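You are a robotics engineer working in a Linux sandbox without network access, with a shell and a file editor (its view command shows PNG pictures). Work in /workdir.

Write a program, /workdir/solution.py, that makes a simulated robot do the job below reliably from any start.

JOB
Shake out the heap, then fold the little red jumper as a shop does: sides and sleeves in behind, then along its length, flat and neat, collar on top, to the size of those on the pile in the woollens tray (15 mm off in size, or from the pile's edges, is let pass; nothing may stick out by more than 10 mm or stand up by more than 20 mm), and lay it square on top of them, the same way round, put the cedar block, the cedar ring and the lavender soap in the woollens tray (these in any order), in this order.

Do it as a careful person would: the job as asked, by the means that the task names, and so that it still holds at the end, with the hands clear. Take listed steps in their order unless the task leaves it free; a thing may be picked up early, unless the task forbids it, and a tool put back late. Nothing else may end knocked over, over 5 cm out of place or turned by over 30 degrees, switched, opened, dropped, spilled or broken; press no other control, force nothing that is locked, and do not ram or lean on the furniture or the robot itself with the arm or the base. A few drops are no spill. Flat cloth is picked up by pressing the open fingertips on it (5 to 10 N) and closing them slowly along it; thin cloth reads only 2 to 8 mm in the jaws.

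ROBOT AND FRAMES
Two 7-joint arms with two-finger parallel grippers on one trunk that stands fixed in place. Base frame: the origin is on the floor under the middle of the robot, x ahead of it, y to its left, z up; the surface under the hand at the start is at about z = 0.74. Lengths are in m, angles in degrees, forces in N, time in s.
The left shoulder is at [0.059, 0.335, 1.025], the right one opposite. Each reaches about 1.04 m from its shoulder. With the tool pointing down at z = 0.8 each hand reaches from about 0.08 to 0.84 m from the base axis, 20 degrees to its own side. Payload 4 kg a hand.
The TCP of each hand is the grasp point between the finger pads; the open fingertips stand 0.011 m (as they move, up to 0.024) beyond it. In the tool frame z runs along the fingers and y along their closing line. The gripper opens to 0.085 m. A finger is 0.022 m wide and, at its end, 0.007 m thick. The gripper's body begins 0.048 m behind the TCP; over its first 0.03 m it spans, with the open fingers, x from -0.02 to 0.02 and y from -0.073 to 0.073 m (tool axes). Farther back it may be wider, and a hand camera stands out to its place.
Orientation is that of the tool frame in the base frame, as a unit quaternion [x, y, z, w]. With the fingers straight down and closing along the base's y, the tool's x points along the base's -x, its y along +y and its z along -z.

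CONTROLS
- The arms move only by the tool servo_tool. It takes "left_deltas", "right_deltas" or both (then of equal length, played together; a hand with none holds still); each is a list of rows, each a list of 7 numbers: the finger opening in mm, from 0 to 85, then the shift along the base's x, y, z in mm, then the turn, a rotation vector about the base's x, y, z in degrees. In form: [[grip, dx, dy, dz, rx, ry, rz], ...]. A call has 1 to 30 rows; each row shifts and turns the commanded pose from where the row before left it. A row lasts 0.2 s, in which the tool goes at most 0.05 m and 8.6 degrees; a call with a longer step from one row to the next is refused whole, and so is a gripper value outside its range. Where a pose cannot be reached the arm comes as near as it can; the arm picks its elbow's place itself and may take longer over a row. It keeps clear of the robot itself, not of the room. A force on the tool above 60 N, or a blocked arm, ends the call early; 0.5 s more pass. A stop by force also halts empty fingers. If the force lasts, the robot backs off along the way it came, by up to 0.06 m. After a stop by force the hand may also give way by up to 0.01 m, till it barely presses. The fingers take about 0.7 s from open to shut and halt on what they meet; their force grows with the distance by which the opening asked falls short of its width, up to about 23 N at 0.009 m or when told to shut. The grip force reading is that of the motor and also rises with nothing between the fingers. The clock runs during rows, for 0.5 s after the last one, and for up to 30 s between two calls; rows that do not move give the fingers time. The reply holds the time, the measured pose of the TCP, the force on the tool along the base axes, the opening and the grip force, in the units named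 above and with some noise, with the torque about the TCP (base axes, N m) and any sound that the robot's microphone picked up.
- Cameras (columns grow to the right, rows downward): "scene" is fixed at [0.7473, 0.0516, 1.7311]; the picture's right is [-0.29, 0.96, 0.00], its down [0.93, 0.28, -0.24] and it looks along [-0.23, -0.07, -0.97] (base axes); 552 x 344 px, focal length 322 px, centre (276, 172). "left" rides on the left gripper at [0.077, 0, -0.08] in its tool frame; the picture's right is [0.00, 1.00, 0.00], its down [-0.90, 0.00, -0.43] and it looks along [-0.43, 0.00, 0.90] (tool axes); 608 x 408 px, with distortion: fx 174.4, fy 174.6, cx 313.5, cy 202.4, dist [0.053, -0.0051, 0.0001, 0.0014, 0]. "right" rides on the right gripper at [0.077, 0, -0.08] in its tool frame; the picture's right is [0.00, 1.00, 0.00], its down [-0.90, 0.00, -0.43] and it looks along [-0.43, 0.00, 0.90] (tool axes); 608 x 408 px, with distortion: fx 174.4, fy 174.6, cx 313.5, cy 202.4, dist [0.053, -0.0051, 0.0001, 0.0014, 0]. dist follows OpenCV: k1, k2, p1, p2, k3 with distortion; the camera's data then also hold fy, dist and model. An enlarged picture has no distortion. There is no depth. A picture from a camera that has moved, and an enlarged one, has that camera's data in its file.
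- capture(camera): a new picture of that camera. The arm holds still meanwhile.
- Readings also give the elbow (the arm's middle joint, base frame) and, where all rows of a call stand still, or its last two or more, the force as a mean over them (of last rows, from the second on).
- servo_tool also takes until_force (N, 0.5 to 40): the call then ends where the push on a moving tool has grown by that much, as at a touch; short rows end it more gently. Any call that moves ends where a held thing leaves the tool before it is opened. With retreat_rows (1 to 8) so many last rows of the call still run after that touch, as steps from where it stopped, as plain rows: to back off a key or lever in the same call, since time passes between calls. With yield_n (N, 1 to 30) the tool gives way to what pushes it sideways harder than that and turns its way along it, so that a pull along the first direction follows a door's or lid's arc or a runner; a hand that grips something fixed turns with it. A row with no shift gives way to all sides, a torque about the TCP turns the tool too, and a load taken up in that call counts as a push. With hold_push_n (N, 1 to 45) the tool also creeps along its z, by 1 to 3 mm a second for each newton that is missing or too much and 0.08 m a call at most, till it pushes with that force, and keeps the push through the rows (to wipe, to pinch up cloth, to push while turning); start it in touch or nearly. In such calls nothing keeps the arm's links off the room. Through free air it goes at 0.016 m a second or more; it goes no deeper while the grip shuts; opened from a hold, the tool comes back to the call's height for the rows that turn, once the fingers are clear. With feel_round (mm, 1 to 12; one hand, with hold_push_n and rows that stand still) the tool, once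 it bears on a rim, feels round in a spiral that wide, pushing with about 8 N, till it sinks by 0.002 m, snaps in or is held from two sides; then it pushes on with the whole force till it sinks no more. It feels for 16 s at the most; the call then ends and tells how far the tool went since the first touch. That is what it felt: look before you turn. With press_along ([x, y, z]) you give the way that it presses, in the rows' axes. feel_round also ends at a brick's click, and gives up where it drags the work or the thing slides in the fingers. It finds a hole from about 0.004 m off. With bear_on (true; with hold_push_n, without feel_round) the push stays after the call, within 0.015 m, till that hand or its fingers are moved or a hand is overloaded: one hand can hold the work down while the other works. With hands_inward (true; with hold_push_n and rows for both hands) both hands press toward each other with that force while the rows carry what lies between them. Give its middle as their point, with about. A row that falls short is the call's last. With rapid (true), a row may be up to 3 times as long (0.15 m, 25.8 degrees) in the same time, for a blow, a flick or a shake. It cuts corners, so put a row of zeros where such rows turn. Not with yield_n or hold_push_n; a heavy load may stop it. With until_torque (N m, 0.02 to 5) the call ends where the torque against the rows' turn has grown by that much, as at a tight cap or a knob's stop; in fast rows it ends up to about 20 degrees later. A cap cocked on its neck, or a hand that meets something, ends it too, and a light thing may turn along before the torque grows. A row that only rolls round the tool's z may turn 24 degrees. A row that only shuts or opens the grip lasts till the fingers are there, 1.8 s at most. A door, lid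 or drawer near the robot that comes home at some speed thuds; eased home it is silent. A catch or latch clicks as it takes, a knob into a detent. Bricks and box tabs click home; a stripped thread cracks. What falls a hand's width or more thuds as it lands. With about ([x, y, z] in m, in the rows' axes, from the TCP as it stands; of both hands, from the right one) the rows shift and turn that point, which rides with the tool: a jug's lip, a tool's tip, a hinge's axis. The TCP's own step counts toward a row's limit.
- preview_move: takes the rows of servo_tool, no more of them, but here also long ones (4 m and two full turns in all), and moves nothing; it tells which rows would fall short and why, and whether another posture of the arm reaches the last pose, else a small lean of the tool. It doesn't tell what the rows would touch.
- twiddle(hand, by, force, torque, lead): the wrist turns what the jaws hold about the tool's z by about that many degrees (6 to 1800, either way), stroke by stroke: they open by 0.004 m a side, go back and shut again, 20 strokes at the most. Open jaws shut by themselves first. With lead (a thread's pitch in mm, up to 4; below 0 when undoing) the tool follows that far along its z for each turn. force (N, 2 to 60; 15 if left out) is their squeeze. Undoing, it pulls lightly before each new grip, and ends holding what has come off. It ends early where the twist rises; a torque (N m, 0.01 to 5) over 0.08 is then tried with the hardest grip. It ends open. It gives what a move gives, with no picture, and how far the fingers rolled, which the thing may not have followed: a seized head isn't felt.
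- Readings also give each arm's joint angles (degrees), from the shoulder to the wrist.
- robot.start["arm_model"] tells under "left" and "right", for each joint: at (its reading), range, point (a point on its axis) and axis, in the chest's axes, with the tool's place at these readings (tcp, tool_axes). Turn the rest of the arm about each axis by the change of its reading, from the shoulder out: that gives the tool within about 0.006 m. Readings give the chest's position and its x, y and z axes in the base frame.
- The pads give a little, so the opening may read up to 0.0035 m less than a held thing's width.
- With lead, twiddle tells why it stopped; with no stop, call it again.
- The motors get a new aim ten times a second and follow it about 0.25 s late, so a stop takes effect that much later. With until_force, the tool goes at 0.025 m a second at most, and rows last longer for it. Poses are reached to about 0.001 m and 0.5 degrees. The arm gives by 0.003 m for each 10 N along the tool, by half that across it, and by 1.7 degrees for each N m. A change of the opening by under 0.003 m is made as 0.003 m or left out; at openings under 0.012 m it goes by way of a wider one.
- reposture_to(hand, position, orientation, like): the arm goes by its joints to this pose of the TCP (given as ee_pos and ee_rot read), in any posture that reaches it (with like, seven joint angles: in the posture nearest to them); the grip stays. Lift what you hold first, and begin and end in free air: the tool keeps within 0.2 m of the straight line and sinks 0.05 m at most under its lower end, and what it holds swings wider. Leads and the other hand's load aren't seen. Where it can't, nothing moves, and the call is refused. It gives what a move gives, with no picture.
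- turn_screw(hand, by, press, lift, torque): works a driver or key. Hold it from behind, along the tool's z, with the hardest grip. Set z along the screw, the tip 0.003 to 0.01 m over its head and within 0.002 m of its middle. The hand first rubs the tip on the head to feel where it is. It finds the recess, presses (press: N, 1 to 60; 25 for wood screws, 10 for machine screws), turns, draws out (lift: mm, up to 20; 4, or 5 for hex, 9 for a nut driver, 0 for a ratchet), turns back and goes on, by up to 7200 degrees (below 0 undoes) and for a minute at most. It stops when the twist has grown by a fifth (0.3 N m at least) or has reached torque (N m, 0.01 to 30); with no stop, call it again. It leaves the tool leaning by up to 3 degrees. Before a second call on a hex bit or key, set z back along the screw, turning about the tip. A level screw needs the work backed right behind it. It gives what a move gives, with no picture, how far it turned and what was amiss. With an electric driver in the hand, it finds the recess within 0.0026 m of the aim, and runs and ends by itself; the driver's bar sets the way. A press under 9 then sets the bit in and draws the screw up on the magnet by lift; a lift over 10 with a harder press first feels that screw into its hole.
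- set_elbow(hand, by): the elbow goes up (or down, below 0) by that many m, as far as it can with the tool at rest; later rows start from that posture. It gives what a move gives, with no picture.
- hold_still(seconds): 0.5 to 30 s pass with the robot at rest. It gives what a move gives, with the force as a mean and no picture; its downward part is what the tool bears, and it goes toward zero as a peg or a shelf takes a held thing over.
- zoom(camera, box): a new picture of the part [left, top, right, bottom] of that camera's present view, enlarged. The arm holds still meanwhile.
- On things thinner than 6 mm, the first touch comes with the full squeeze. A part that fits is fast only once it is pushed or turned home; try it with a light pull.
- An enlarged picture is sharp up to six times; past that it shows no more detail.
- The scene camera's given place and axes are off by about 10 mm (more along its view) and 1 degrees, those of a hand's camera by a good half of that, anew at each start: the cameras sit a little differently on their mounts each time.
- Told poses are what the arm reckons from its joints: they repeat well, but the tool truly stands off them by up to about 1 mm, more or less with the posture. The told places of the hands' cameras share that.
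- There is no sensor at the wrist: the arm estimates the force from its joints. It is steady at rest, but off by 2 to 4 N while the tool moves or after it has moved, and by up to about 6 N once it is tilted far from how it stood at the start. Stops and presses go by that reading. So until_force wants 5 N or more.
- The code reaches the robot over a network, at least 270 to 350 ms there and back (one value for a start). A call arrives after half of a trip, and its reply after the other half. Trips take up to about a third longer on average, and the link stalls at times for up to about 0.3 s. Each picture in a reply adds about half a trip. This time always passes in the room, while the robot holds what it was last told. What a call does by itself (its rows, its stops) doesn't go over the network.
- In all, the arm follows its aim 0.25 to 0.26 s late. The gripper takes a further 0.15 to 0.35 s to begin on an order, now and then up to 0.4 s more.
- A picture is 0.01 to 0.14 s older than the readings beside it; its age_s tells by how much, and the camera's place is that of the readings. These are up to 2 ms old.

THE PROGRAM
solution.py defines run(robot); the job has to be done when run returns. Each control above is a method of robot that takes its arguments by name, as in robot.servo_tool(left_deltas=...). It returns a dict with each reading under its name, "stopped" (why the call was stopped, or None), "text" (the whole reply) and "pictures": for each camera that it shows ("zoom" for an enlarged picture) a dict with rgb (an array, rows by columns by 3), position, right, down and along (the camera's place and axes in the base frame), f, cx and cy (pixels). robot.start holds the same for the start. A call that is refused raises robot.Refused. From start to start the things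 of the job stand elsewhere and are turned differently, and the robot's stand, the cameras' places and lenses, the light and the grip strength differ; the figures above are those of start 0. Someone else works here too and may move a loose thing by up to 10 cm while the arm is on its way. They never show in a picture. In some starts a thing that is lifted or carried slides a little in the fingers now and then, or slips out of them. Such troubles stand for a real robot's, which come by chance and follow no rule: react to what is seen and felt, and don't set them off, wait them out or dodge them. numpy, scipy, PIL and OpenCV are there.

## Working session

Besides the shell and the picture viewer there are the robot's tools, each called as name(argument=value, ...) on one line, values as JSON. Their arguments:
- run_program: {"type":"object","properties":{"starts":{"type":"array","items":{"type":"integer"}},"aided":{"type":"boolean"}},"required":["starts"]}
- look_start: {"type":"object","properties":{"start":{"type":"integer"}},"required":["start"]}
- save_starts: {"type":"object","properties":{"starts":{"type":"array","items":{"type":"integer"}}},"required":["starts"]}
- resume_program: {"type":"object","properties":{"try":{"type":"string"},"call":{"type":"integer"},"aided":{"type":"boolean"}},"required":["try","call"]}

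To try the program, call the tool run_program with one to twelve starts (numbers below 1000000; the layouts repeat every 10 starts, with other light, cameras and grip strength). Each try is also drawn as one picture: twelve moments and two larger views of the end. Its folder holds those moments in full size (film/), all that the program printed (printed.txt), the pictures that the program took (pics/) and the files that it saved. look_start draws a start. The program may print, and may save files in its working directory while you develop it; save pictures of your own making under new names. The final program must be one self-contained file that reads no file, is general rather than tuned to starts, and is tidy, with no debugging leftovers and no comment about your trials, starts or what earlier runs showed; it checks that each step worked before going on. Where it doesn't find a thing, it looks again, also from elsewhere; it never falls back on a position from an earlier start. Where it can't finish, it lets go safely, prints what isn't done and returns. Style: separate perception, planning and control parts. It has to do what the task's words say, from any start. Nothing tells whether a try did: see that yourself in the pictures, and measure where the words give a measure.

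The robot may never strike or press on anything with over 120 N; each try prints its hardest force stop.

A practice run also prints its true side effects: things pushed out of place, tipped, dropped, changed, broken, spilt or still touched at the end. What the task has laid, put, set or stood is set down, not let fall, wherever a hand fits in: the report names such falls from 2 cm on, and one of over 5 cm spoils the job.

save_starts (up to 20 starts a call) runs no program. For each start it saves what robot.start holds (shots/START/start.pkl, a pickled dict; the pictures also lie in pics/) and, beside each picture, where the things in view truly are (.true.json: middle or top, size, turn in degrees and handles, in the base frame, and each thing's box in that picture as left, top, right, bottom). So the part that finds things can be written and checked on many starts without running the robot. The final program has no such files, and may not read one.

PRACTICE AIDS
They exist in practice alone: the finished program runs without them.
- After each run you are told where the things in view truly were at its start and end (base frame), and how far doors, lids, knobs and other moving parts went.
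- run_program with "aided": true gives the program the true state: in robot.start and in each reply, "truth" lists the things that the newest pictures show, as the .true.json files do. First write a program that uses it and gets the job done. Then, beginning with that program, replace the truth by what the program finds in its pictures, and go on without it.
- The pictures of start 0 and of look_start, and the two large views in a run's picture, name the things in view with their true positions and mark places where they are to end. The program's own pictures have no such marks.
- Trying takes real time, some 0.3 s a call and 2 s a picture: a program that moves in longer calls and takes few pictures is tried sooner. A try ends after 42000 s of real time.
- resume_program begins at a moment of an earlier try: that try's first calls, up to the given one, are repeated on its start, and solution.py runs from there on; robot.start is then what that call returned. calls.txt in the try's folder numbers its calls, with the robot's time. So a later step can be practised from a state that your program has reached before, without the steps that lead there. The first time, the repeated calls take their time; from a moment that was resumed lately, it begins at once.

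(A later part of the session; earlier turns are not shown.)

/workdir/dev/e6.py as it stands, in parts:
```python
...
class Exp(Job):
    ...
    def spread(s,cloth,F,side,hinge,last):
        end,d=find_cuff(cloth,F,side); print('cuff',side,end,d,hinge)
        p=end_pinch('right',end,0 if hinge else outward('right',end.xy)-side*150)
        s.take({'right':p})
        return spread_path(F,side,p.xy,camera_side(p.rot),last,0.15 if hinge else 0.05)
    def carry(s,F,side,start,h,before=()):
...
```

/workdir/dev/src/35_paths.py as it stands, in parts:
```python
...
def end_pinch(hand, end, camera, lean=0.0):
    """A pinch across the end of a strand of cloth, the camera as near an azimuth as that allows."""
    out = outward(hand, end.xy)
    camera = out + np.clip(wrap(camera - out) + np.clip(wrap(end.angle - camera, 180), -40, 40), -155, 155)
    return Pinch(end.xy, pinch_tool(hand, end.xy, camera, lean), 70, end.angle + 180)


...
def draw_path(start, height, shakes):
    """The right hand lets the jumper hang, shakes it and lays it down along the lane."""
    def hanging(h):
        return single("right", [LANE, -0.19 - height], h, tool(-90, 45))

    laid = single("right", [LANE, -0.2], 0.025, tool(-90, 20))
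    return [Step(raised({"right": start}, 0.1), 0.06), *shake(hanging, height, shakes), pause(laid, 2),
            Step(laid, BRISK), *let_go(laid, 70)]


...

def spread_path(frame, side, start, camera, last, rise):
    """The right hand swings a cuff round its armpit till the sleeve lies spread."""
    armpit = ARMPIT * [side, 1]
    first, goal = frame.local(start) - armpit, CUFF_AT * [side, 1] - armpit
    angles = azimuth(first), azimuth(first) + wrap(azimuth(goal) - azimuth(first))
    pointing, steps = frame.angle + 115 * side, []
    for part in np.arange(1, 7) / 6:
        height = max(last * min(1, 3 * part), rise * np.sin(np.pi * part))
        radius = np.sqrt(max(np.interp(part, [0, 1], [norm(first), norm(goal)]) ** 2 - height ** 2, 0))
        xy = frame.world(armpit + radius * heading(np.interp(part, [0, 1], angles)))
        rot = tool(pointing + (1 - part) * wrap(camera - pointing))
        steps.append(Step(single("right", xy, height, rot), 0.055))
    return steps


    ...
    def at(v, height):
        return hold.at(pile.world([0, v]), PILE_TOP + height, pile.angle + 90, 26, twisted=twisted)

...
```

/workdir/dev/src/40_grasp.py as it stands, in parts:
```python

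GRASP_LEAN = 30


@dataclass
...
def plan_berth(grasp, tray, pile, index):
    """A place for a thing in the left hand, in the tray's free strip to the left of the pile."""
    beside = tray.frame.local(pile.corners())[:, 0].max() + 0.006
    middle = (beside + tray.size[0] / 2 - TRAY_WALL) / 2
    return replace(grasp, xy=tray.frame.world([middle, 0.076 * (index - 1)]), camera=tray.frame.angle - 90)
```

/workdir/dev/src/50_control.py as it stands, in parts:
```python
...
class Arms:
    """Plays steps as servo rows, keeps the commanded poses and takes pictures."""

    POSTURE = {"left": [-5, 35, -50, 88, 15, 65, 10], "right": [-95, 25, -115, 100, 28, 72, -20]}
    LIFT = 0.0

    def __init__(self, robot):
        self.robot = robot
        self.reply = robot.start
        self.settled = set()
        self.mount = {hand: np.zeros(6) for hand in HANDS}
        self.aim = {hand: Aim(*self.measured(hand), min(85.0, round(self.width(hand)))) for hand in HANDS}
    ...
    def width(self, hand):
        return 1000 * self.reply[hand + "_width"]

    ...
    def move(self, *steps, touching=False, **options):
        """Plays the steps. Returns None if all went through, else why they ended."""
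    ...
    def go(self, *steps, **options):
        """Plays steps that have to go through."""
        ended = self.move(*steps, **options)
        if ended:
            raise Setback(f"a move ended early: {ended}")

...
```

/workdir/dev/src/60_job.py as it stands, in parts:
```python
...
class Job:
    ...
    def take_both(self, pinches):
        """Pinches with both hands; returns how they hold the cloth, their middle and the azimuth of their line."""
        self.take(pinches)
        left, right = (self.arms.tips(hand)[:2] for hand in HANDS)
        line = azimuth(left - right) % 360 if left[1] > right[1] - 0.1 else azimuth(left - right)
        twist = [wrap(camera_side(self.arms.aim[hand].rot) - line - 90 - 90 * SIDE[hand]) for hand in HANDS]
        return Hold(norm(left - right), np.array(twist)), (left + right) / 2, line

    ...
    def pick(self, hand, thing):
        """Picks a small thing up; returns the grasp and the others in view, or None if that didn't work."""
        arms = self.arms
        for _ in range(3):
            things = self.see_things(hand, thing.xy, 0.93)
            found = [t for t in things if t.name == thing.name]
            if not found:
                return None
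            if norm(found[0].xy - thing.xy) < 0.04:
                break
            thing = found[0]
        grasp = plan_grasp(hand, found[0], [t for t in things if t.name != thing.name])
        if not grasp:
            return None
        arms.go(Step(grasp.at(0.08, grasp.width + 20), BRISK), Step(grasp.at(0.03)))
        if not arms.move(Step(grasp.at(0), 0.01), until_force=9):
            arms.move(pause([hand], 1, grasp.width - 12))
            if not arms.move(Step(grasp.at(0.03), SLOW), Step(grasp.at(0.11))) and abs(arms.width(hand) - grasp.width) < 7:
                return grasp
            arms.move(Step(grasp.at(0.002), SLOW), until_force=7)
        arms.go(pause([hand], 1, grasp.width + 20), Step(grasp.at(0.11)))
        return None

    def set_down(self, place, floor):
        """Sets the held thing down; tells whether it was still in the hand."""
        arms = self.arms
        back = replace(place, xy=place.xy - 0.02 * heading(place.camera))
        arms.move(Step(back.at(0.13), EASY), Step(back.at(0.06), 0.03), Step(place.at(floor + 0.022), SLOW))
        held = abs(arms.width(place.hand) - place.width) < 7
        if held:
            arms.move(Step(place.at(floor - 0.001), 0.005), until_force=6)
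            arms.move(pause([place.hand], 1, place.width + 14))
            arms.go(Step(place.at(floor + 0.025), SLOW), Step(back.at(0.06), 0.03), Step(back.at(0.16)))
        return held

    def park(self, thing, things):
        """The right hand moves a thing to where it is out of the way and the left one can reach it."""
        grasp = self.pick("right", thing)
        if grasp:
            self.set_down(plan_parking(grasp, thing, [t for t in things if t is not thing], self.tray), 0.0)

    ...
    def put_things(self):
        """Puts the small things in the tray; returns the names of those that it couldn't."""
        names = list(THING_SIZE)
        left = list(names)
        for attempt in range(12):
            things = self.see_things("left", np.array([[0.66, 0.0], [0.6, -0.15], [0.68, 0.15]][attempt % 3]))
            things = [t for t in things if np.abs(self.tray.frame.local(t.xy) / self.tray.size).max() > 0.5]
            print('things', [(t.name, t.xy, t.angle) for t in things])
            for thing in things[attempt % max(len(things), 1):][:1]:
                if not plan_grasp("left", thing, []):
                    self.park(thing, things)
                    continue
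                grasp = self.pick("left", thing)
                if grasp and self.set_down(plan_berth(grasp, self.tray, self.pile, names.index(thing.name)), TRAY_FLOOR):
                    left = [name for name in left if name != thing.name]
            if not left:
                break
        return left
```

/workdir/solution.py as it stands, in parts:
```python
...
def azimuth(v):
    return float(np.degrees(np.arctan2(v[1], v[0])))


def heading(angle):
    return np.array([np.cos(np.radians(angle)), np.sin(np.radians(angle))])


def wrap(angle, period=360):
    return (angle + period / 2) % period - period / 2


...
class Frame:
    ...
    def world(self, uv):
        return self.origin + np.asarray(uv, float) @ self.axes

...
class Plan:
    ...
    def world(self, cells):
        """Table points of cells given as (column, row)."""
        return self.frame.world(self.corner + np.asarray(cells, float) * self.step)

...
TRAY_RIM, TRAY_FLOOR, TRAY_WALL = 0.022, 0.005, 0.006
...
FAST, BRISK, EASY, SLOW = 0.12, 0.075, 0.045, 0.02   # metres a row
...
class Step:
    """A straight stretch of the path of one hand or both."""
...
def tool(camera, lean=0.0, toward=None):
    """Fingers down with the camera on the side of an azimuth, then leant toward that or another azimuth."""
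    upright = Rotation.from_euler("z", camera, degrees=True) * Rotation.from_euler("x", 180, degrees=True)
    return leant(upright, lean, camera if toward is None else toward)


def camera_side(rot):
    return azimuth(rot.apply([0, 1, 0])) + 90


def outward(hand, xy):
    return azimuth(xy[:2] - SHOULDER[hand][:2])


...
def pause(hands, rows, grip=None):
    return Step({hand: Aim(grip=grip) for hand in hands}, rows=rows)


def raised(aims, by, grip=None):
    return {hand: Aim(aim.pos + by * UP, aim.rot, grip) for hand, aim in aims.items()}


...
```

```bash
cd /workdir/runs; sed -n '/^fold variant/,/^things/p' 009_start3/log.txt | grep -e servo -e repos | sed -e 's/ F\[[^]]*\]//g' | cut -c1-200; ls 009_start8/pics | grep png | tail -12
```

```text
[66] servo n6r 5s t=230.5 R[0.278,-0.552,0.871] w69.9 q[-97,42,-78,124,50,58,-13]
[67] servo n8 6s t=233.6 R[0.278,-0.553,0.879] w0.0 q[-99,41,-80,123,49,59,-12]
[68] servo n18r 11s t=238.8 R[0.515,-0.754,1.01] w60.9 q[-58,54,-53,41,41,97,-41]
[69] repos n0 6s t=242.1 R[0.43,-0.4,1.13] w60.9 q[-85,22,-99,91,24,80,-14]
[70] servo n6r 5s t=244.9 R[0.289,-0.218,0.87] w70.8 q[-23,21,-60,133,28,40,-61]
[71] servo n8 5s t=247.9 R[0.29,-0.22,0.878] w0.0 q[-25,20,-62,133,26,41,-58]
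[72] servo n10r 6s t=250.8 R[0.534,-0.047,0.878] w0.0 q[2,57,-63,76,50,76,-2]
[74] servo n14 9s t=255.0 R[0.55,-0.543,0.878] w0.0 q[-56,59,-70,81,55,78,47]
[75] servo n16 12s t=259.8 R[0.6,-0.394,1.009] w44.4 q[-34,47,-63,65,41,90,0]
[76] repos n0 8s t=263.1 R[0.43,-0.4,1.13] w44.4 q[-84,22,-98,91,24,81,-14]
[77] servo n6r 5s t=265.6 R[0.654,-0.271,0.877] w32.4 q[-18,59,-58,65,48,78,-36]
[78] servo n7 7s t=268.6 R[0.654,-0.272,0.879] w0.0 q[-18,59,-58,65,48,78,-36]
[79] servo n12 11s t=273.1 R[0.652,-0.342,1.008] w24.0 q[-22,52,-61,52,44,94,-23]
[80] repos n0 11s t=277.6 R[0.43,-0.4,1.13] w24.0 q[-84,22,-98,91,24,80,-14]
[81] servo n7r 7s t=280.2 R[0.535,-0.766,0.871] w70.5 q[-58,62,-47,51,41,81,-43]
[82] servo n8 6s t=283.0 R[0.535,-0.766,0.88] w0.0 q[-58,61,-47,50,41,82,-42]
[83] servo n14r 9s t=286.7 R[0.56,-0.242,0.878] w0.0 q[-16,45,-47,87,36,64,-105]
[84] servo n16 11s t=291.7 R[0.6,-0.394,1.01] w44.4 q[-33,46,-62,64,40,89,-43]
[85] repos n0 8s t=295.1 R[0.43,-0.4,1.13] w44.4 q[-85,22,-98,91,24,80,-14]
[86] servo n6r 6s t=297.4 R[0.646,-0.526,0.878] w32.4 q[-40,62,-58,58,49,82,-9]
[87] servo n7 7s t=300.5 R[0.646,-0.526,0.878] w0.0 q[-40,62,-58,59,49,82,-10]
[88] servo n12 10s t=305.1 R[0.649,-0.444,1.008] w24.0 q[-31,53,-61,49,45,96,-13]
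[89] repos n0 9s t=309.2 R[0.43,-0.401,1.13] w24.0 q[-84,22,-98,91,25,81,-14]
[90] servo n5r 4s t=311.2 R[0.473,-0.499,0.877] w40.8 q[-60,47,-64,100,47,65,-19]
[91] servo n7 5s t=314.0 R[0.473,-0.499,0.878] w0.0 q[-60,47,-65,100,47,65,-19]
[92] servo n12 7s t=317.8 R[0.472,-0.468,1.009] w24.0 q[-61,37,-74,89,36,81,-15]
[93] repos n0 4s t=320.0 R[0.43,-0.4,1.13] w24.0 q[-84,22,-98,91,24,81,-14]
[94] servo n9r 6s t=322.9 L[0.354,-0.33,0.879] w44.1 q[44,56,-38,64,28,46,10] R[0.356,-0.48,0.878] w44.1 q[-84,83,-106,108,56,92,62]
[95] servo n7 7s t=325.8 L[0.354,-0.328,0.881] w0.0 q[44,56,-38,64,28,46,10] R[0.356,-0.482,0.88] w0.0 q[-84,82,-106,108,55,92,62]
[96] servo n19 17s t=331.0 L[0.659,-0.317,1.011] w27.9 q[31,63,-46,35,30,45,35] R[0.667,-0.474,1.01] w27.9 q[-41,71,-100,37,60,105,82]
[97] servo n6r 7s t=333.8 L[0.398,0.301,1.05] w27.9 q[-36,-1,-35,108,-7,64,34]
[98] repos n0 3s t=335.0 L[0.4,0.3,1.05] w27.9 q[-36,0,-35,107,-6,64,32]
[99] repos n0 14s t=340.8 R[0.43,-0.401,1.13] w27.9 q[-84,22,-98,91,25,81,-14]
[100] servo n9r 8s t=344.3 L[0.657,-0.318,0.877] w56.1 q[36,71,-35,34,30,43,6] R[0.663,-0.468,0.877] w56.1 q[-42,82,-98,46,65,99,83]
[101] servo n8 8s t=347.8 L[0.655,-0.315,0.881] w0.0 q[36,70,-35,36,30,42,5] R[0.663,-0.47,0.881] w0.0 q[-42,81,-98,46,65,99,83]
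[102] servo n19 13s t=352.6 L[0.345,0.078,1.033] w0.0 q[-44,16,-81,111,-6,51,27] R[0.35,-0.074,1.032] w0.0 q[-36,46,-105,109,37,62,18]
[104] servo n19 11s t=358.7 L[0.519,0.083,1.012] w39.9 q[-19,36,-56,85,8,59,27] R[0.523,-0.07,1.012] w39.9 q[-23,57,-90,82,43,72,34]
[105] servo n5r 4s t=360.8 R[0.44,-0.35,1.05] w39.9 q[-49,20,-62,93,18,78,-15]
[106] repos n0 5s t=363.4 R[0.43,-0.401,1.13] w39.9 q[-84,22,-98,91,24,81,-13]
[107] servo n3r 3s t=365.1 L[0.62,0.022,1.105] w85.2 q[21,38,-21,46,14,83,-6]
149_zoom.png
164_left.png
166_left.png
175_left.png
177_left.png
188_left.png
190_left.png
200_left.png
203_left.png
205_left.png
216_left.png
217_zoom.png
```

```bash
cd /workdir/dev; python3 - <<'E'
s=open('src/50_control.py').read()
s=s.replace('"right": [-95, 25, -115, 100, 28, 72, -20]','"right": [-68, 18, -78, 92, 18, 76, -12]')
open('src/50_control.py','w').write(s)
s=open('src/35_paths.py').read()
s=s.replace("0.025, tool(-90, 20))","0.025, tool(-70, 15))")
s=s.replace("def spread_path(frame, side, start, camera, last, rise):","def spread_path(frame, side, start, cameras, last, rise):")
s=s.replace("pointing, steps = frame.angle + 115 * side, []","steps = []")
s=s.replace("rot = tool(pointing + (1 - part) * wrap(camera - pointing))","rot = tool(cameras[0] + part * wrap(cameras[1] - cameras[0]))")
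open('src/35_paths.py','w').write(s)
s=open('e6.py').read()
s=s.replace("p=end_pinch('right',end,0 if hinge else outward('right',end.xy)-side*150)","p=end_pinch('right',end,0 if hinge or side>0 else 170)")
s=s.replace("return spread_path(F,side,p.xy,camera_side(p.rot),last,","return spread_path(F,side,p.xy,(camera_side(p.rot),100 if side>0 and not hinge else F.angle+115*side),last,")
open('e6.py','w').write(s)
s=open('src/60_job.py').read()
s=s.replace("line = azimuth(left - right) % 360 if left[1] > right[1] - 0.1 else azimuth(left - right)","line = azimuth(left - right) % 360")
a=s.index("        arms.go(Step(grasp.at(0.08, grasp.width + 20)"); b=s.index("    def park")
s=s[:a]+'''        arms.go(Step(grasp.at(0.08, grasp.width + 20), BRISK), Step(grasp.at(0.03)))
        if not arms.move(Step(grasp.at(0), 0.01), until_force=9):
            arms.move(pause([hand], 1, grasp.width - 12))
            if self.grips(grasp) and not arms.move(Step(grasp.at(CARRY_HEIGHT), 0.015)) and self.grips(grasp):
                return grasp
        arms.go(pause([hand], 1, grasp.width + 20), Step(grasp.at(0.11)))
        return None

    def grips(self, grasp):
        return abs(self.arms.width(grasp.hand) - grasp.width) < 6

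    def set_down(self, place, floor, *by_way_of):
        """Carries the held thing low to its place and sets it down; tells whether it stayed in the hand."""
        arms = self.arms
        back = replace(place, xy=place.xy - 0.015 * heading(place.camera))
        way = [replace(place, xy=xy) for xy in by_way_of] + [back]
        held = not arms.move(*[Step(p.at(CARRY_HEIGHT), 0.04) for p in way], Step(place.at(0.028), SLOW))
        if held and self.grips(place):
            arms.move(Step(place.at(floor - 0.001), 0.006), until_force=6)
            held = self.grips(place)
            arms.go(pause([place.hand], 1, place.width + 14), Step(place.at(0.03), SLOW), Step(back.at(0.06), 0.03))
        arms.go(Step(raised({place.hand: arms.aim[place.hand]}, 0.1)))
        return held

'''+s[b:]
s=s.replace('''                if grasp and self.set_down(plan_berth(grasp, self.tray, self.pile, names.index(thing.name)), TRAY_FLOOR):
''','''                if not grasp:
                    continue
                berth, entry = plan_berth(grasp, self.tray, self.pile, names.index(thing.name))
                if self.set_down(berth, TRAY_FLOOR, entry):
''')
open('src/60_job.py','w').write(s)
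s=open('src/40_grasp.py').read()
s=s.replace("GRASP_LEAN = 30\n","GRASP_LEAN = 30\nCARRY_HEIGHT = 0.04\n")
s=s.replace('''    """A place for a thing in the left hand, in the tray's free strip to the left of the pile."""''','''    """A place for a thing in the left hand in the tray's free strip left of the pile, and the way in."""''')
s=s.replace('''    return replace(grasp, xy=tray.frame.world([middle, 0.076 * (index - 1)]), camera=tray.frame.angle - 90)''','''    berth, entry = tray.frame.world([[middle, 0.072 * index - 0.06], [middle + 0.015, tray.size[1] / 2 + 0.05]])
    return replace(grasp, xy=berth, camera=tray.frame.angle - 90), entry''')
open('src/40_grasp.py','w').write(s)
E
./build.sh "e6.py dry.py";  for k in 0 1 2 3 4 5 6 7 8 9 10 11; do python3 mock.py $k q | head -3; grep -c -e SETBACK -e Traceback /tmp/log.txt; tail -2 /tmp/log.txt | head -1; done 2>&1 | paste - - - ;  python3 mock.py 2 | sed -n '/^fold variant/,+12p' | cut -c1-150; ./build.sh e6.py; python3 -c "import ast;ast.parse(open('/workdir/solution.py').read())"; grep -c _see /workdir/solution.py
```

```text
EXC TypeError: set_down() takes 3 positional arguments but 4 were given	awake 125.50000000000003 t 314.6000000000001	1
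	EXC TypeError: set_down() takes 3 positional arguments but 4 were given	awake 133.29999999999998 t 310.55
1		EXC TypeError: set_down() takes 3 positional arguments but 4 were given
awake 133.89999999999998 t 322.8000000000002	1	
EXC TypeError: set_down() takes 3 positional arguments but 4 were given	awake 125.10000000000001 t 302.34999999999997	1
	EXC TypeError: set_down() takes 3 positional arguments but 4 were given	awake 125.70000000000002 t 314.8000000000001
1		unreach right [ 0.556 -0.569  0.879] 0.004 [-175.  -60. -107.   77.  -56.   83.  132.]
unreach right [ 0.558 -0.589  0.879] 0.018 [-175.  -66.  -96.   74.  -66.   91.  136.]	unreach right [ 0.564 -0.575  0.924] 0.006 [-175.  -64.  -92.   71.  -65.   96.  135.]	2
	EXC TypeError: set_down() takes 3 positional arguments but 4 were given	awake 134.09999999999997 t 323.40000000000015
1		EXC TypeError: set_down() takes 3 positional arguments but 4 were given
awake 124.90000000000002 t 301.54999999999995	1	
EXC TypeError: set_down() takes 3 positional arguments but 4 were given	awake 124.70000000000002 t 314.0000000000001	1
	EXC TypeError: set_down() takes 3 positional arguments but 4 were given	awake 132.7 t 309.55
1		EXC TypeError: set_down() takes 3 positional arguments but 4 were given
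awake 133.09999999999997 t 322.00000000000017	1	
unreach right [ 0.555 -0.57   0.881] 0.004 [-175.  -60. -106.   77.  -57.   83.  132.]	unreach right [ 0.557 -0.59   0.879] 0.018 [-175.  -67.  -95.   74.  -66.   91.  136.]	unreach right [ 0.564 -0.575  0.924] 0.006 [-175.  -64.  -92.   71.  -65.   97.  135.]
2		
fold variant False False 0.19 0.16 0.225
cuff 1 End(xy=array([ 0.28 , -0.558]), angle=178.37571512063255, width=np.float64(0.04489688261234867)) 0.19716101243497136 False
[78] servo n6r 0s t=182.2 R[0.28,-0.558,0.87] w70.0 F[0,0,0] q[-94,34,-68,123,42,51,-1]
[79] servo n11 0s t=185.2 R[0.28,-0.557,0.891] w5.0 F[0,0,0] q[-97,32,-71,122,39,54,2]
[80] servo n20 0s t=190.1 R[0.521,-0.756,1.008] w60.0 F[0,0,0] q[-59,61,-76,38,61,104,121]
[81] repos n0 0s t=193.1 R[0.43,-0.4,1.13] w60.0 F[0,0,0] q[-87,14,-91,91,15,77,-4]
see fold 0
cuff -1 End(xy=array([ 0.276, -0.244]), angle=-176.07756242288187, width=np.float64(0.043911149071238054)) 0.2069561655423161 False
[82] servo n11r 0s t=196.2 R[0.276,-0.244,0.87] w70.0 F[0,0,0] q[-37,52,-99,137,57,69,81]
[83] servo n11 0s t=199.2 R[0.276,-0.244,0.891] w5.0 F[0,0,0] q[-39,51,-103,135,53,71,83]
[84] servo n12r 0s t=202.5 R[0.53,-0.048,0.879] w5.0 F[0,0,0] q[5,51,-52,78,41,70,4]
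[85] zoom scene
   spread truth 1
0
```

```bash
cd /workdir/dev; ls -la . src; wc -l src/*.py e6.py dry.py mock.py; cat build.sh
```

```text
.:
total 8920
drwxr-xr-x 4 agent agent    4096 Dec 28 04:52 .
drwxr-xr-x 7 agent agent    4096 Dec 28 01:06 ..
-rwxr-xr-x 1 agent agent     229 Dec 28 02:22 build.sh
-rw-r--r-- 1 agent agent    2334 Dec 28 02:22 devwrap.py
-rw-r--r-- 1 agent agent    3056 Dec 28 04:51 dry.py
-rw-r--r-- 1 agent agent     689 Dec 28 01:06 e1.py
-rw-r--r-- 1 agent agent     902 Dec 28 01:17 e2.py
-rw-r--r-- 1 agent agent    3565 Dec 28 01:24 e3.py
-rw-r--r-- 1 agent agent    2222 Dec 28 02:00 e4.py
-rw-r--r-- 1 agent agent    5890 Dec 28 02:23 e5.py
-rw-r--r-- 1 agent agent    5972 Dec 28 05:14 e6.py
-rw-r--r-- 1 agent agent    1979 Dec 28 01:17 kin.py
-rw-r--r-- 1 agent agent    3524 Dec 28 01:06 lib0.py
-rw-r--r-- 1 agent agent    7164 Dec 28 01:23 lib1.py
-rw-r--r-- 1 agent agent    1560 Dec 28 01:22 load.txt
-rw-r--r-- 1 agent agent 1069776 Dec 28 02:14 m.png
-rw-r--r-- 1 agent agent 2973204 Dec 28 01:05 m0.png
-rw-r--r-- 1 agent agent 2894819 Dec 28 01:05 m1.png
-rw-r--r-- 1 agent agent 2055177 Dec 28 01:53 m2.png
-rw-r--r-- 1 agent agent    3581 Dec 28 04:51 mock.py
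-rw-r--r-- 1 agent agent     608 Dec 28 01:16 mont.py
-rw-r--r-- 1 agent agent    1461 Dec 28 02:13 mounts5.pkl
drwxr-xr-x 2 agent agent    4096 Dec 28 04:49 src
drwxr-xr-x 2 agent agent    4096 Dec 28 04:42 src_e5
-rw-r--r-- 1 agent agent     676 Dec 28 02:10 t1.py
-rw-r--r-- 1 agent agent     984 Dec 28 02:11 t2.py
-rw-r--r-- 1 agent agent     937 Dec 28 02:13 t3.py
-rw-r--r-- 1 agent agent     745 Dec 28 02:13 t4.py
-rw-r--r-- 1 agent agent     213 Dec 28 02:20 t5.py
-rw-r--r-- 1 agent agent     894 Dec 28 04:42 t6.py
-rw-r--r-- 1 agent agent     234 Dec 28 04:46 t7.py
-rw-r--r-- 1 agent agent     787 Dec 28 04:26 tops.py
-rw-r--r-- 1 agent agent    1042 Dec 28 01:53 util.py
-rw-r--r-- 1 agent agent     205 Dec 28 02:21 var.py

src:
total 80
drwxr-xr-x 2 agent agent  4096 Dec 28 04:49 .
drwxr-xr-x 4 agent agent  4096 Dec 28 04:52 ..
-rw-r--r-- 1 agent agent  1818 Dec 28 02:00 00_head.py
-rw-r--r-- 1 agent agent  4253 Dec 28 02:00 10_camera.py
-rw-r--r-- 1 agent agent  4279 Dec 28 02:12 15_things.py
-rw-r--r-- 1 agent agent  2646 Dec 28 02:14 17_tray.py
-rw-r--r-- 1 agent agent  7663 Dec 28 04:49 20_cloth.py
-rw-r--r-- 1 agent agent  6353 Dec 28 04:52 30_tool.py
-rw-r--r-- 1 agent agent  7121 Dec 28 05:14 35_paths.py
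-rw-r--r-- 1 agent agent  2451 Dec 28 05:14 40_grasp.py
-rw-r--r-- 1 agent agent  6796 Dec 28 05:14 50_control.py
-rw-r--r-- 1 agent agent 11531 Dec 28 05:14 60_job.py
   68 src/00_head.py
  101 src/10_camera.py
   90 src/15_things.py
   63 src/17_tray.py
  151 src/20_cloth.py
  161 src/30_tool.py
  135 src/35_paths.py
   54 src/40_grasp.py
  144 src/50_control.py
  242 src/60_job.py
   98 e6.py
   44 dry.py
   56 mock.py
 1407 total
#!/bin/bash
# usage: build.sh [experiment.py]   (with the development wrapper);  build.sh final
cd /workdir/dev
if [ "$1" = final ]; then cat src/*.py > ../solution.py; else cat src/*.py var.py $1 devwrap.py > ../solution.py; fi
```

```bash
cd /workdir/dev; cat src/00_head.py src/30_tool.py src/35_paths.py
```

```text
"""Shake out a jumper, fold it, lay it on the pile and put the small things in the tray.

Parts: geometry, perception (pictures in, measures out), planning (measures in,
hand paths out), control (hand paths to the robot) and the job that ties them up.
Lengths are in metres, angles in degrees and finger openings in millimetres.
"""
from dataclasses import dataclass, replace

import cv2
import numpy as np
from scipy import ndimage
from scipy.optimize import least_squares
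from scipy.spatial.transform import Rotation

HANDS = ("left", "right")
OTHER = {"left": "right", "right": "left"}
SIDE = {"left": 1, "right": -1}
SHOULDER = {"left": np.array([0.059, 0.335, 1.025]), "right": np.array([0.059, -0.335, 1.025])}
TABLE = 0.74
UP = np.array([0.0, 0.0, 1.0])


class Setback(Exception):
    """A step did not come out as it should."""


# ---------------------------------------------------------------- geometry

def norm(v):
    return float(np.linalg.norm(v))


def unit(v):
    return np.asarray(v, float) / (norm(v) + 1e-12)


def azimuth(v):
    return float(np.degrees(np.arctan2(v[1], v[0])))


def heading(angle):
    return np.array([np.cos(np.radians(angle)), np.sin(np.radians(angle))])


def wrap(angle, period=360):
    return (angle + period / 2) % period - period / 2


def above(xy, height):
    return np.array([xy[0], xy[1], TABLE + height])


@dataclass
class Frame:
    """A frame on the table: v runs along the azimuth `angle`, u to the left of that."""
    origin: np.ndarray
    angle: float

    @property
    def axes(self):
        return np.array([heading(self.angle + 90), heading(self.angle)])

    def world(self, uv):
        return self.origin + np.asarray(uv, float) @ self.axes

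    def local(self, xy):
        return (np.asarray(xy, float)[..., :2] - self.origin) @ self.axes.T



# ---------------------------------------------------------------- planning

UPPER_ARM, FOREARM = 0.421, 0.314
WRIST = 0.3095       # from the wrist's centre to the TCP
ARM_SPAN = 0.705     # the wrist stays this near its shoulder
WRIST_BEND = 94      # and is bent no more than this
FAST, BRISK, EASY, SLOW = 0.12, 0.075, 0.045, 0.02   # metres a row


@dataclass
class Aim:
    """Where a hand is to be; what is None stays as it is."""
    pos: np.ndarray = None
    rot: Rotation = None
    grip: float = None


@dataclass
class Step:
    """A straight stretch of the path of one hand or both."""
    aims: dict
    speed: float = EASY
    rows: int = 1


def leant(rot, lean, toward):
    """The orientation with its fingers swung toward an azimuth."""
    x, y = heading(toward)
    return Rotation.from_rotvec(np.radians(lean) * np.array([y, -x, 0])) * rot


def tool(camera, lean=0.0, toward=None):
    """Fingers down with the camera on the side of an azimuth, then leant toward that or another azimuth."""
    upright = Rotation.from_euler("z", camera, degrees=True) * Rotation.from_euler("x", 180, degrees=True)
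    return leant(upright, lean, camera if toward is None else toward)


def camera_side(rot):
    return azimuth(rot.apply([0, 1, 0])) + 90


def outward(hand, xy):
    return azimuth(xy[:2] - SHOULDER[hand][:2])


def yaw(hand, aim):
    """The camera's azimuth, counted so that the last joint doesn't pass half a turn."""
    out = outward(hand, aim.pos)
    return out + wrap(camera_side(aim.rot) - out)


def reaches(hand, xy, rot):
    return norm(tips_at(xy, 0.03, rot) - WRIST * rot.apply(UP) - SHOULDER[hand]) < ARM_SPAN


def within_reach(hand, pos, rot):
    """The orientation, leant away from the shoulder just as far as the arm's span and its wrist need."""
    out, fingers = pos - SHOULDER[hand], rot.apply(UP)
    angles = np.linspace(0, np.arccos(np.clip(fingers @ unit(out), -1, 1)), 200)
    ahead = norm(out) * np.cos(angles) - WRIST
    span = np.hypot(ahead, norm(out) * np.sin(angles))
    slant = np.arccos(np.clip((FOREARM ** 2 + span ** 2 - UPPER_ARM ** 2) / (2 * FOREARM * span), -1, 1))
    easy = (span < ARM_SPAN) & (np.arccos(ahead / span) - slant < np.radians(WRIST_BEND))
    excess = angles[-1] - angles[easy].max(initial=0)
    return Rotation.from_rotvec(unit(np.cross(fingers, out)) * excess) * rot


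def tip_reach(opening):
    """How far the fingertips stand beyond the TCP."""
    return float(np.interp(opening, [0, 20, 40, 60, 85], [0.0237, 0.0237, 0.0221, 0.0186, 0.0105]))


def tips_at(xy, height, rot, opening=0):
    """The TCP's place that brings the fingertips over xy with their lowest corner at that height."""
    corner = np.abs(rot.as_matrix()[2, :2]) @ [0.011, 0.007 + opening / 2000]
    return above(xy, height + corner) - tip_reach(opening) * rot.apply(UP)


def single(hand, xy, height, rot, grip=None):
    """One hand with its fingertips at a place."""
    for _ in range(4):
        rot = within_reach(hand, tips_at(xy, height, rot), rot)
    return {hand: Aim(tips_at(xy, height, rot), rot, grip)}


@dataclass
class Hold:
    """Cloth between both hands: how far apart they are, and how far each is turned from facing the other."""
    span: float
    twist: np.ndarray

    def at(self, middle, height, line=90.0, lean=12.0, pitch=0.0, twisted=1.0):
        """The left hand toward the azimuth `line`; the fingers lean together and, by `pitch`, to the line's right."""
        aims = {}
        for hand, twist in zip(HANDS, self.twist):
            inward = line + 90 + 90 * SIDE[hand]
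            rot = leant(tool(inward + twisted * twist, lean, inward), pitch, line - 90)
            aims.update(single(hand, np.asarray(middle) - self.span / 2 * heading(inward), height, rot))
        return aims


def pause(hands, rows, grip=None):
    return Step({hand: Aim(grip=grip) for hand in hands}, rows=rows)


def raised(aims, by, grip=None):
    return {hand: Aim(aim.pos + by * UP, aim.rot, grip) for hand, aim in aims.items()}


def let_go(aims, opening=28):
    """Opens the hands where they stand and lifts them off."""
    return [pause(aims, 1, opening), pause(aims, 3), Step(raised(aims, 0.045), 0.025), Step(raised(aims, 0.13), EASY)]


def arc(start, end, rise, first=0.0, last=0.01, count=6):
    """Half an ellipse over the table, as (part of the way, place, height)."""
    return [(part, start + (end - start) * (1 - np.cos(np.pi * part)) / 2,
             first + (last - first) * part + rise * np.sin(np.pi * part)) for part in np.arange(1, count + 1) / count]


REST = Aim(np.array([0.40, 0.30, 1.05]), tool(-30, 10))


def lookout(xy):
    """A hand's pose for a picture of the table round a point."""
    return Aim(np.array([max(xy[0] - 0.05, 0.42), xy[1], 1.13]), tool(0, 12))


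@dataclass
class Pinch:
    """A pinch of cloth: its middle on the table, the tool's orientation and the opening it starts from."""
    xy: np.ndarray
    rot: Rotation
    opening: float
    inward: float             # the azimuth in which a second try moves
    floor: float = -0.003     # the height that the fingertips are sent to


def pinch_tool(hand, xy, camera, lean=0.0):
    """Jaws level and the camera toward an azimuth, swung and leant from there as far as the reach needs."""
    out = outward(hand, xy)
    facing = abs(wrap(out - camera)) <= 90
    for swing in (0, 10, 20, 30, 45, 60):
        toward = camera + np.clip(wrap(out - camera, 180), -swing, swing)
        for tilt in np.arange(lean, 33 + swing / 4, 2) if facing else np.arange(lean, -23, -2):
            if reaches(hand, xy, tool(toward, tilt)):
                return tool(toward, tilt)
    raise Setback(f"the {hand} hand can't reach the cloth")


def pinch_steps(pinches):
    """Down onto the cloth with open fingers, then slowly shut, the fingertips keeping their height."""
    def stage(part, lift=0.0, lagging=0.0):
        return {hand: Aim(tips_at(p.xy, p.floor + lift, p.rot, min(part + lagging, 1) * p.opening), p.rot,
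                          part * p.opening) for hand, p in pinches.items()}

    count = 4 if max(p.opening for p in pinches.values()) > 50 else 3
    closing = [Step(stage(1 - row / count, lagging=1 / count)) for row in range(1, count + 1)]
    return [Step(stage(1, 0.04), EASY), Step(stage(1), SLOW), Step(stage(1)), *closing, Step(stage(0), rows=2)]


LANE = 0.46                          # the jumper is drawn out along this line across the table
HEM_AT = np.array([0.672, -0.40])    # where its hem is laid for the folding
CUFF_AT = np.array([0.363, 0.158])   # where a cuff is pinched when its sleeve lies spread


def end_pinch(hand, end, camera, lean=0.0):
    """A pinch across the end of a strand of cloth, the camera as near an azimuth as that allows."""
    out = outward(hand, end.xy)
    camera = out + np.clip(wrap(camera - out) + np.clip(wrap(end.angle - camera, 180), -40, 40), -155, 155)
    return Pinch(end.xy, pinch_tool(hand, end.xy, camera, lean), 70, end.angle + 180)


def edge_pinch(xy, out, opening=32):
    """A pinch of the right hand across an edge that faces the azimuth `out`."""
    xy = xy + (0.007 - opening / 2000) * heading(out)
    return Pinch(xy, pinch_tool("right", xy, wrap(out + 90, 180)), opening, out + 180)


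def corner_pinches(corners, out, line, opening, lean, roll=0.0, floor=-0.003):
    """Both hands across an edge that faces `out`, at two places on it; the left one toward `line`."""
    pinches = {}
    for hand, xy in zip(HANDS, sorted(corners, key=lambda xy: -xy @ heading(line))):
        xy = xy + (0.008 - opening / 2000) * heading(out)
        camera = line + 90 + 90 * SIDE[hand]
        rot = pinch_tool(hand, xy, camera + wrap(out + 90 - camera, 180), lean)
        rolled = rot * Rotation.from_euler("x", np.sign(rot.apply([0, 1, 0])[:2] @ heading(out)) * roll, degrees=True)
        pinches[hand] = Pinch(xy, rolled if reaches(hand, xy, rolled) else rot, opening, out + 180, floor)
    return pinches


def shake(at, height, times):
    """Up and down; `at` gives the hands' aims for a height."""
    top = at(height)
    return [Step(top, 0.1), *[pause(top, 1), Step(at(height - 0.1), FAST), pause(top, 1), Step(top, FAST)] * times]


def draw_path(start, height, shakes):
    """The right hand lets the jumper hang, shakes it and lays it down along the lane."""
    def hanging(h):
        return single("right", [LANE, -0.19 - height], h, tool(-90, 45))

    laid = single("right", [LANE, -0.2], 0.025, tool(-70, 15))
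    return [Step(raised({"right": start}, 0.1), 0.06), *shake(hanging, height, shakes), pause(laid, 2),
            Step(laid, BRISK), *let_go(laid, 70)]


def cuff_path(hold, start):
    """Both hands spread the sleeves, shake the body down and lay it with the hem toward the robot."""
    def spread(x, height):
        return hold.at([x, -0.155 - hold.span / 2], height, lean=12 - 25 * height, pitch=50 * height)

    laid = spread(0.55, 0.03)
    return [Step(raised(start, 0.08), 0.06), *shake(lambda h: spread(0.40, h), 0.41, 2), pause(HANDS, 1),
            Step(spread(0.27, 0.28), 0.06), Step(laid, 0.05), *let_go(laid, 50)]


def swing(hold, start, end, lines, heights):
    """Both hands carry the hanging jumper, turning it as they go."""
    count = 1 + int(abs(lines[1] - lines[0]) / 30)
    return [Step(hold.at(start + (end - start) * t, np.interp(t, [0, 1], heights), np.interp(t, [0, 1], lines),
                         twisted=0), 0.08) for t in np.arange(1, count + 1) / count]


def hem_path(hold, frame, line, low=0.40):
    """Both hands lift the hem, shake the body and draw it out flat, the collar toward the robot."""
    start, high, near = frame.world([0, 0.07]), np.array([0.40, HEM_AT[1]]), np.array([0.225, HEM_AT[1]])
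    laid = hold.at(HEM_AT, 0.012)
    return [Step(hold.at(start, 0.13, line), 0.06), *swing(hold, start, high, (line, 90), (0.13, 0.53)),
            *shake(lambda h: hold.at(high, h, pitch=15, twisted=0), 0.53, 2),
            Step(hold.at(near, 0.47, twisted=0), 0.05), pause(HANDS, 1), Step(hold.at(near, low, twisted=0), 0.04),
            Step(laid, 0.055), *let_go(laid)]


def turn_path(hold, frame, line):
    """Both hands lift the hem and lay it down crosswise, from where they can take it the other way round."""
    start, high = frame.world([0, 0.12]), np.array([0.42, -0.43])
    laid = hold.at([0.42, -0.22], 0.012, -10, twisted=0)
    return [Step(hold.at(start, 0.2, line), 0.06), Step(hold.at(high, 0.44, line, twisted=0), 0.08),
            *swing(hold, high, high, (line, -10), (0.44, 0.40)), pause(HANDS, 1),
            Step(hold.at(high - [0, 0.02], 0.24, -10, twisted=0), 0.06), Step(laid, 0.05), *let_go(laid)]


def flip_path(pinch, target, last=0.012):
    """The right hand turns a pinched edge over."""
    steps = [Step(single("right", xy, height, pinch.rot), 0.04)
             for _, xy, height in arc(pinch.xy, target, 0.4 * norm(target - pinch.xy) + 0.008, last=last, count=4)]
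    return steps + let_go(steps[-1].aims, 24)


def spread_path(frame, side, start, cameras, last, rise):
    """The right hand swings a cuff round its armpit till the sleeve lies spread."""
    armpit = ARMPIT * [side, 1]
    first, goal = frame.local(start) - armpit, CUFF_AT * [side, 1] - armpit
    angles = azimuth(first), azimuth(first) + wrap(azimuth(goal) - azimuth(first))
    steps = []
    for part in np.arange(1, 7) / 6:
        height = max(last * min(1, 3 * part), rise * np.sin(np.pi * part))
        radius = np.sqrt(max(np.interp(part, [0, 1], [norm(first), norm(goal)]) ** 2 - height ** 2, 0))
        xy = frame.world(armpit + radius * heading(np.interp(part, [0, 1], angles)))
        rot = tool(cameras[0] + part * wrap(cameras[1] - cameras[0]))
        steps.append(Step(single("right", xy, height, rot), 0.055))
    return steps


def sleeve_path(frame, side, start, height, across, rise, back):
    """The right hand carries a spread sleeve's cuff across the back, which folds the side in, and lays it hemward."""
    cameras = frame.angle + 115 * side, frame.angle + 158 * side
    far = frame.world(across * [-side, 1])
    there = [Step(single("right", xy, h, tool(cameras[0])), 0.06)
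             for _, xy, h in arc(start, far, rise - (height + 0.04) / 2, height, 0.04, 8)]
    home = [Step(single("right", xy, h, tool(np.interp(part, [0, 1], cameras))), 0.04)
            for part, xy, h in arc(far, frame.world(back * [side, 1]), 0.055, 0.04, 0.02, 4)]
    return there, home + let_go(home[-1].aims, 44)


def fold_path(hold, start, end, line):
    """Both hands turn one half of the jumper over onto the other."""
    steps = [Step(hold.at(xy, height, line, 26, twisted=np.cos(np.pi * part)), 0.04)
             for part, xy, height in arc(start, end, 0.42 * norm(end - start), last=0.022)]
    return steps + let_go(steps[-1].aims)


def pile_path(hold, start, line, pile, length, inset, twisted):
    """Both hands lift the folded jumper by its collar end and lay it out on the pile."""
    def at(v, height):
        return hold.at(pile.world([0, v]), PILE_TOP + height, pile.angle + 90, 26, twisted=twisted)

    near, far = -length / 2, length / 2 - inset
    lift = [Step(hold.at(xy, height, line, 26), 0.04) for xy, height in start]
    laid = at(far, 0.014)
    return [*lift, Step(at(near - 0.01, length + 0.03), EASY), pause(HANDS, 2)], \
           [Step(at(near - 0.005, length - 0.03), 0.03), Step(at(near + 0.1, 0.09), 0.03), Step(laid, 0.025),
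            *let_go(laid, 40)]
```

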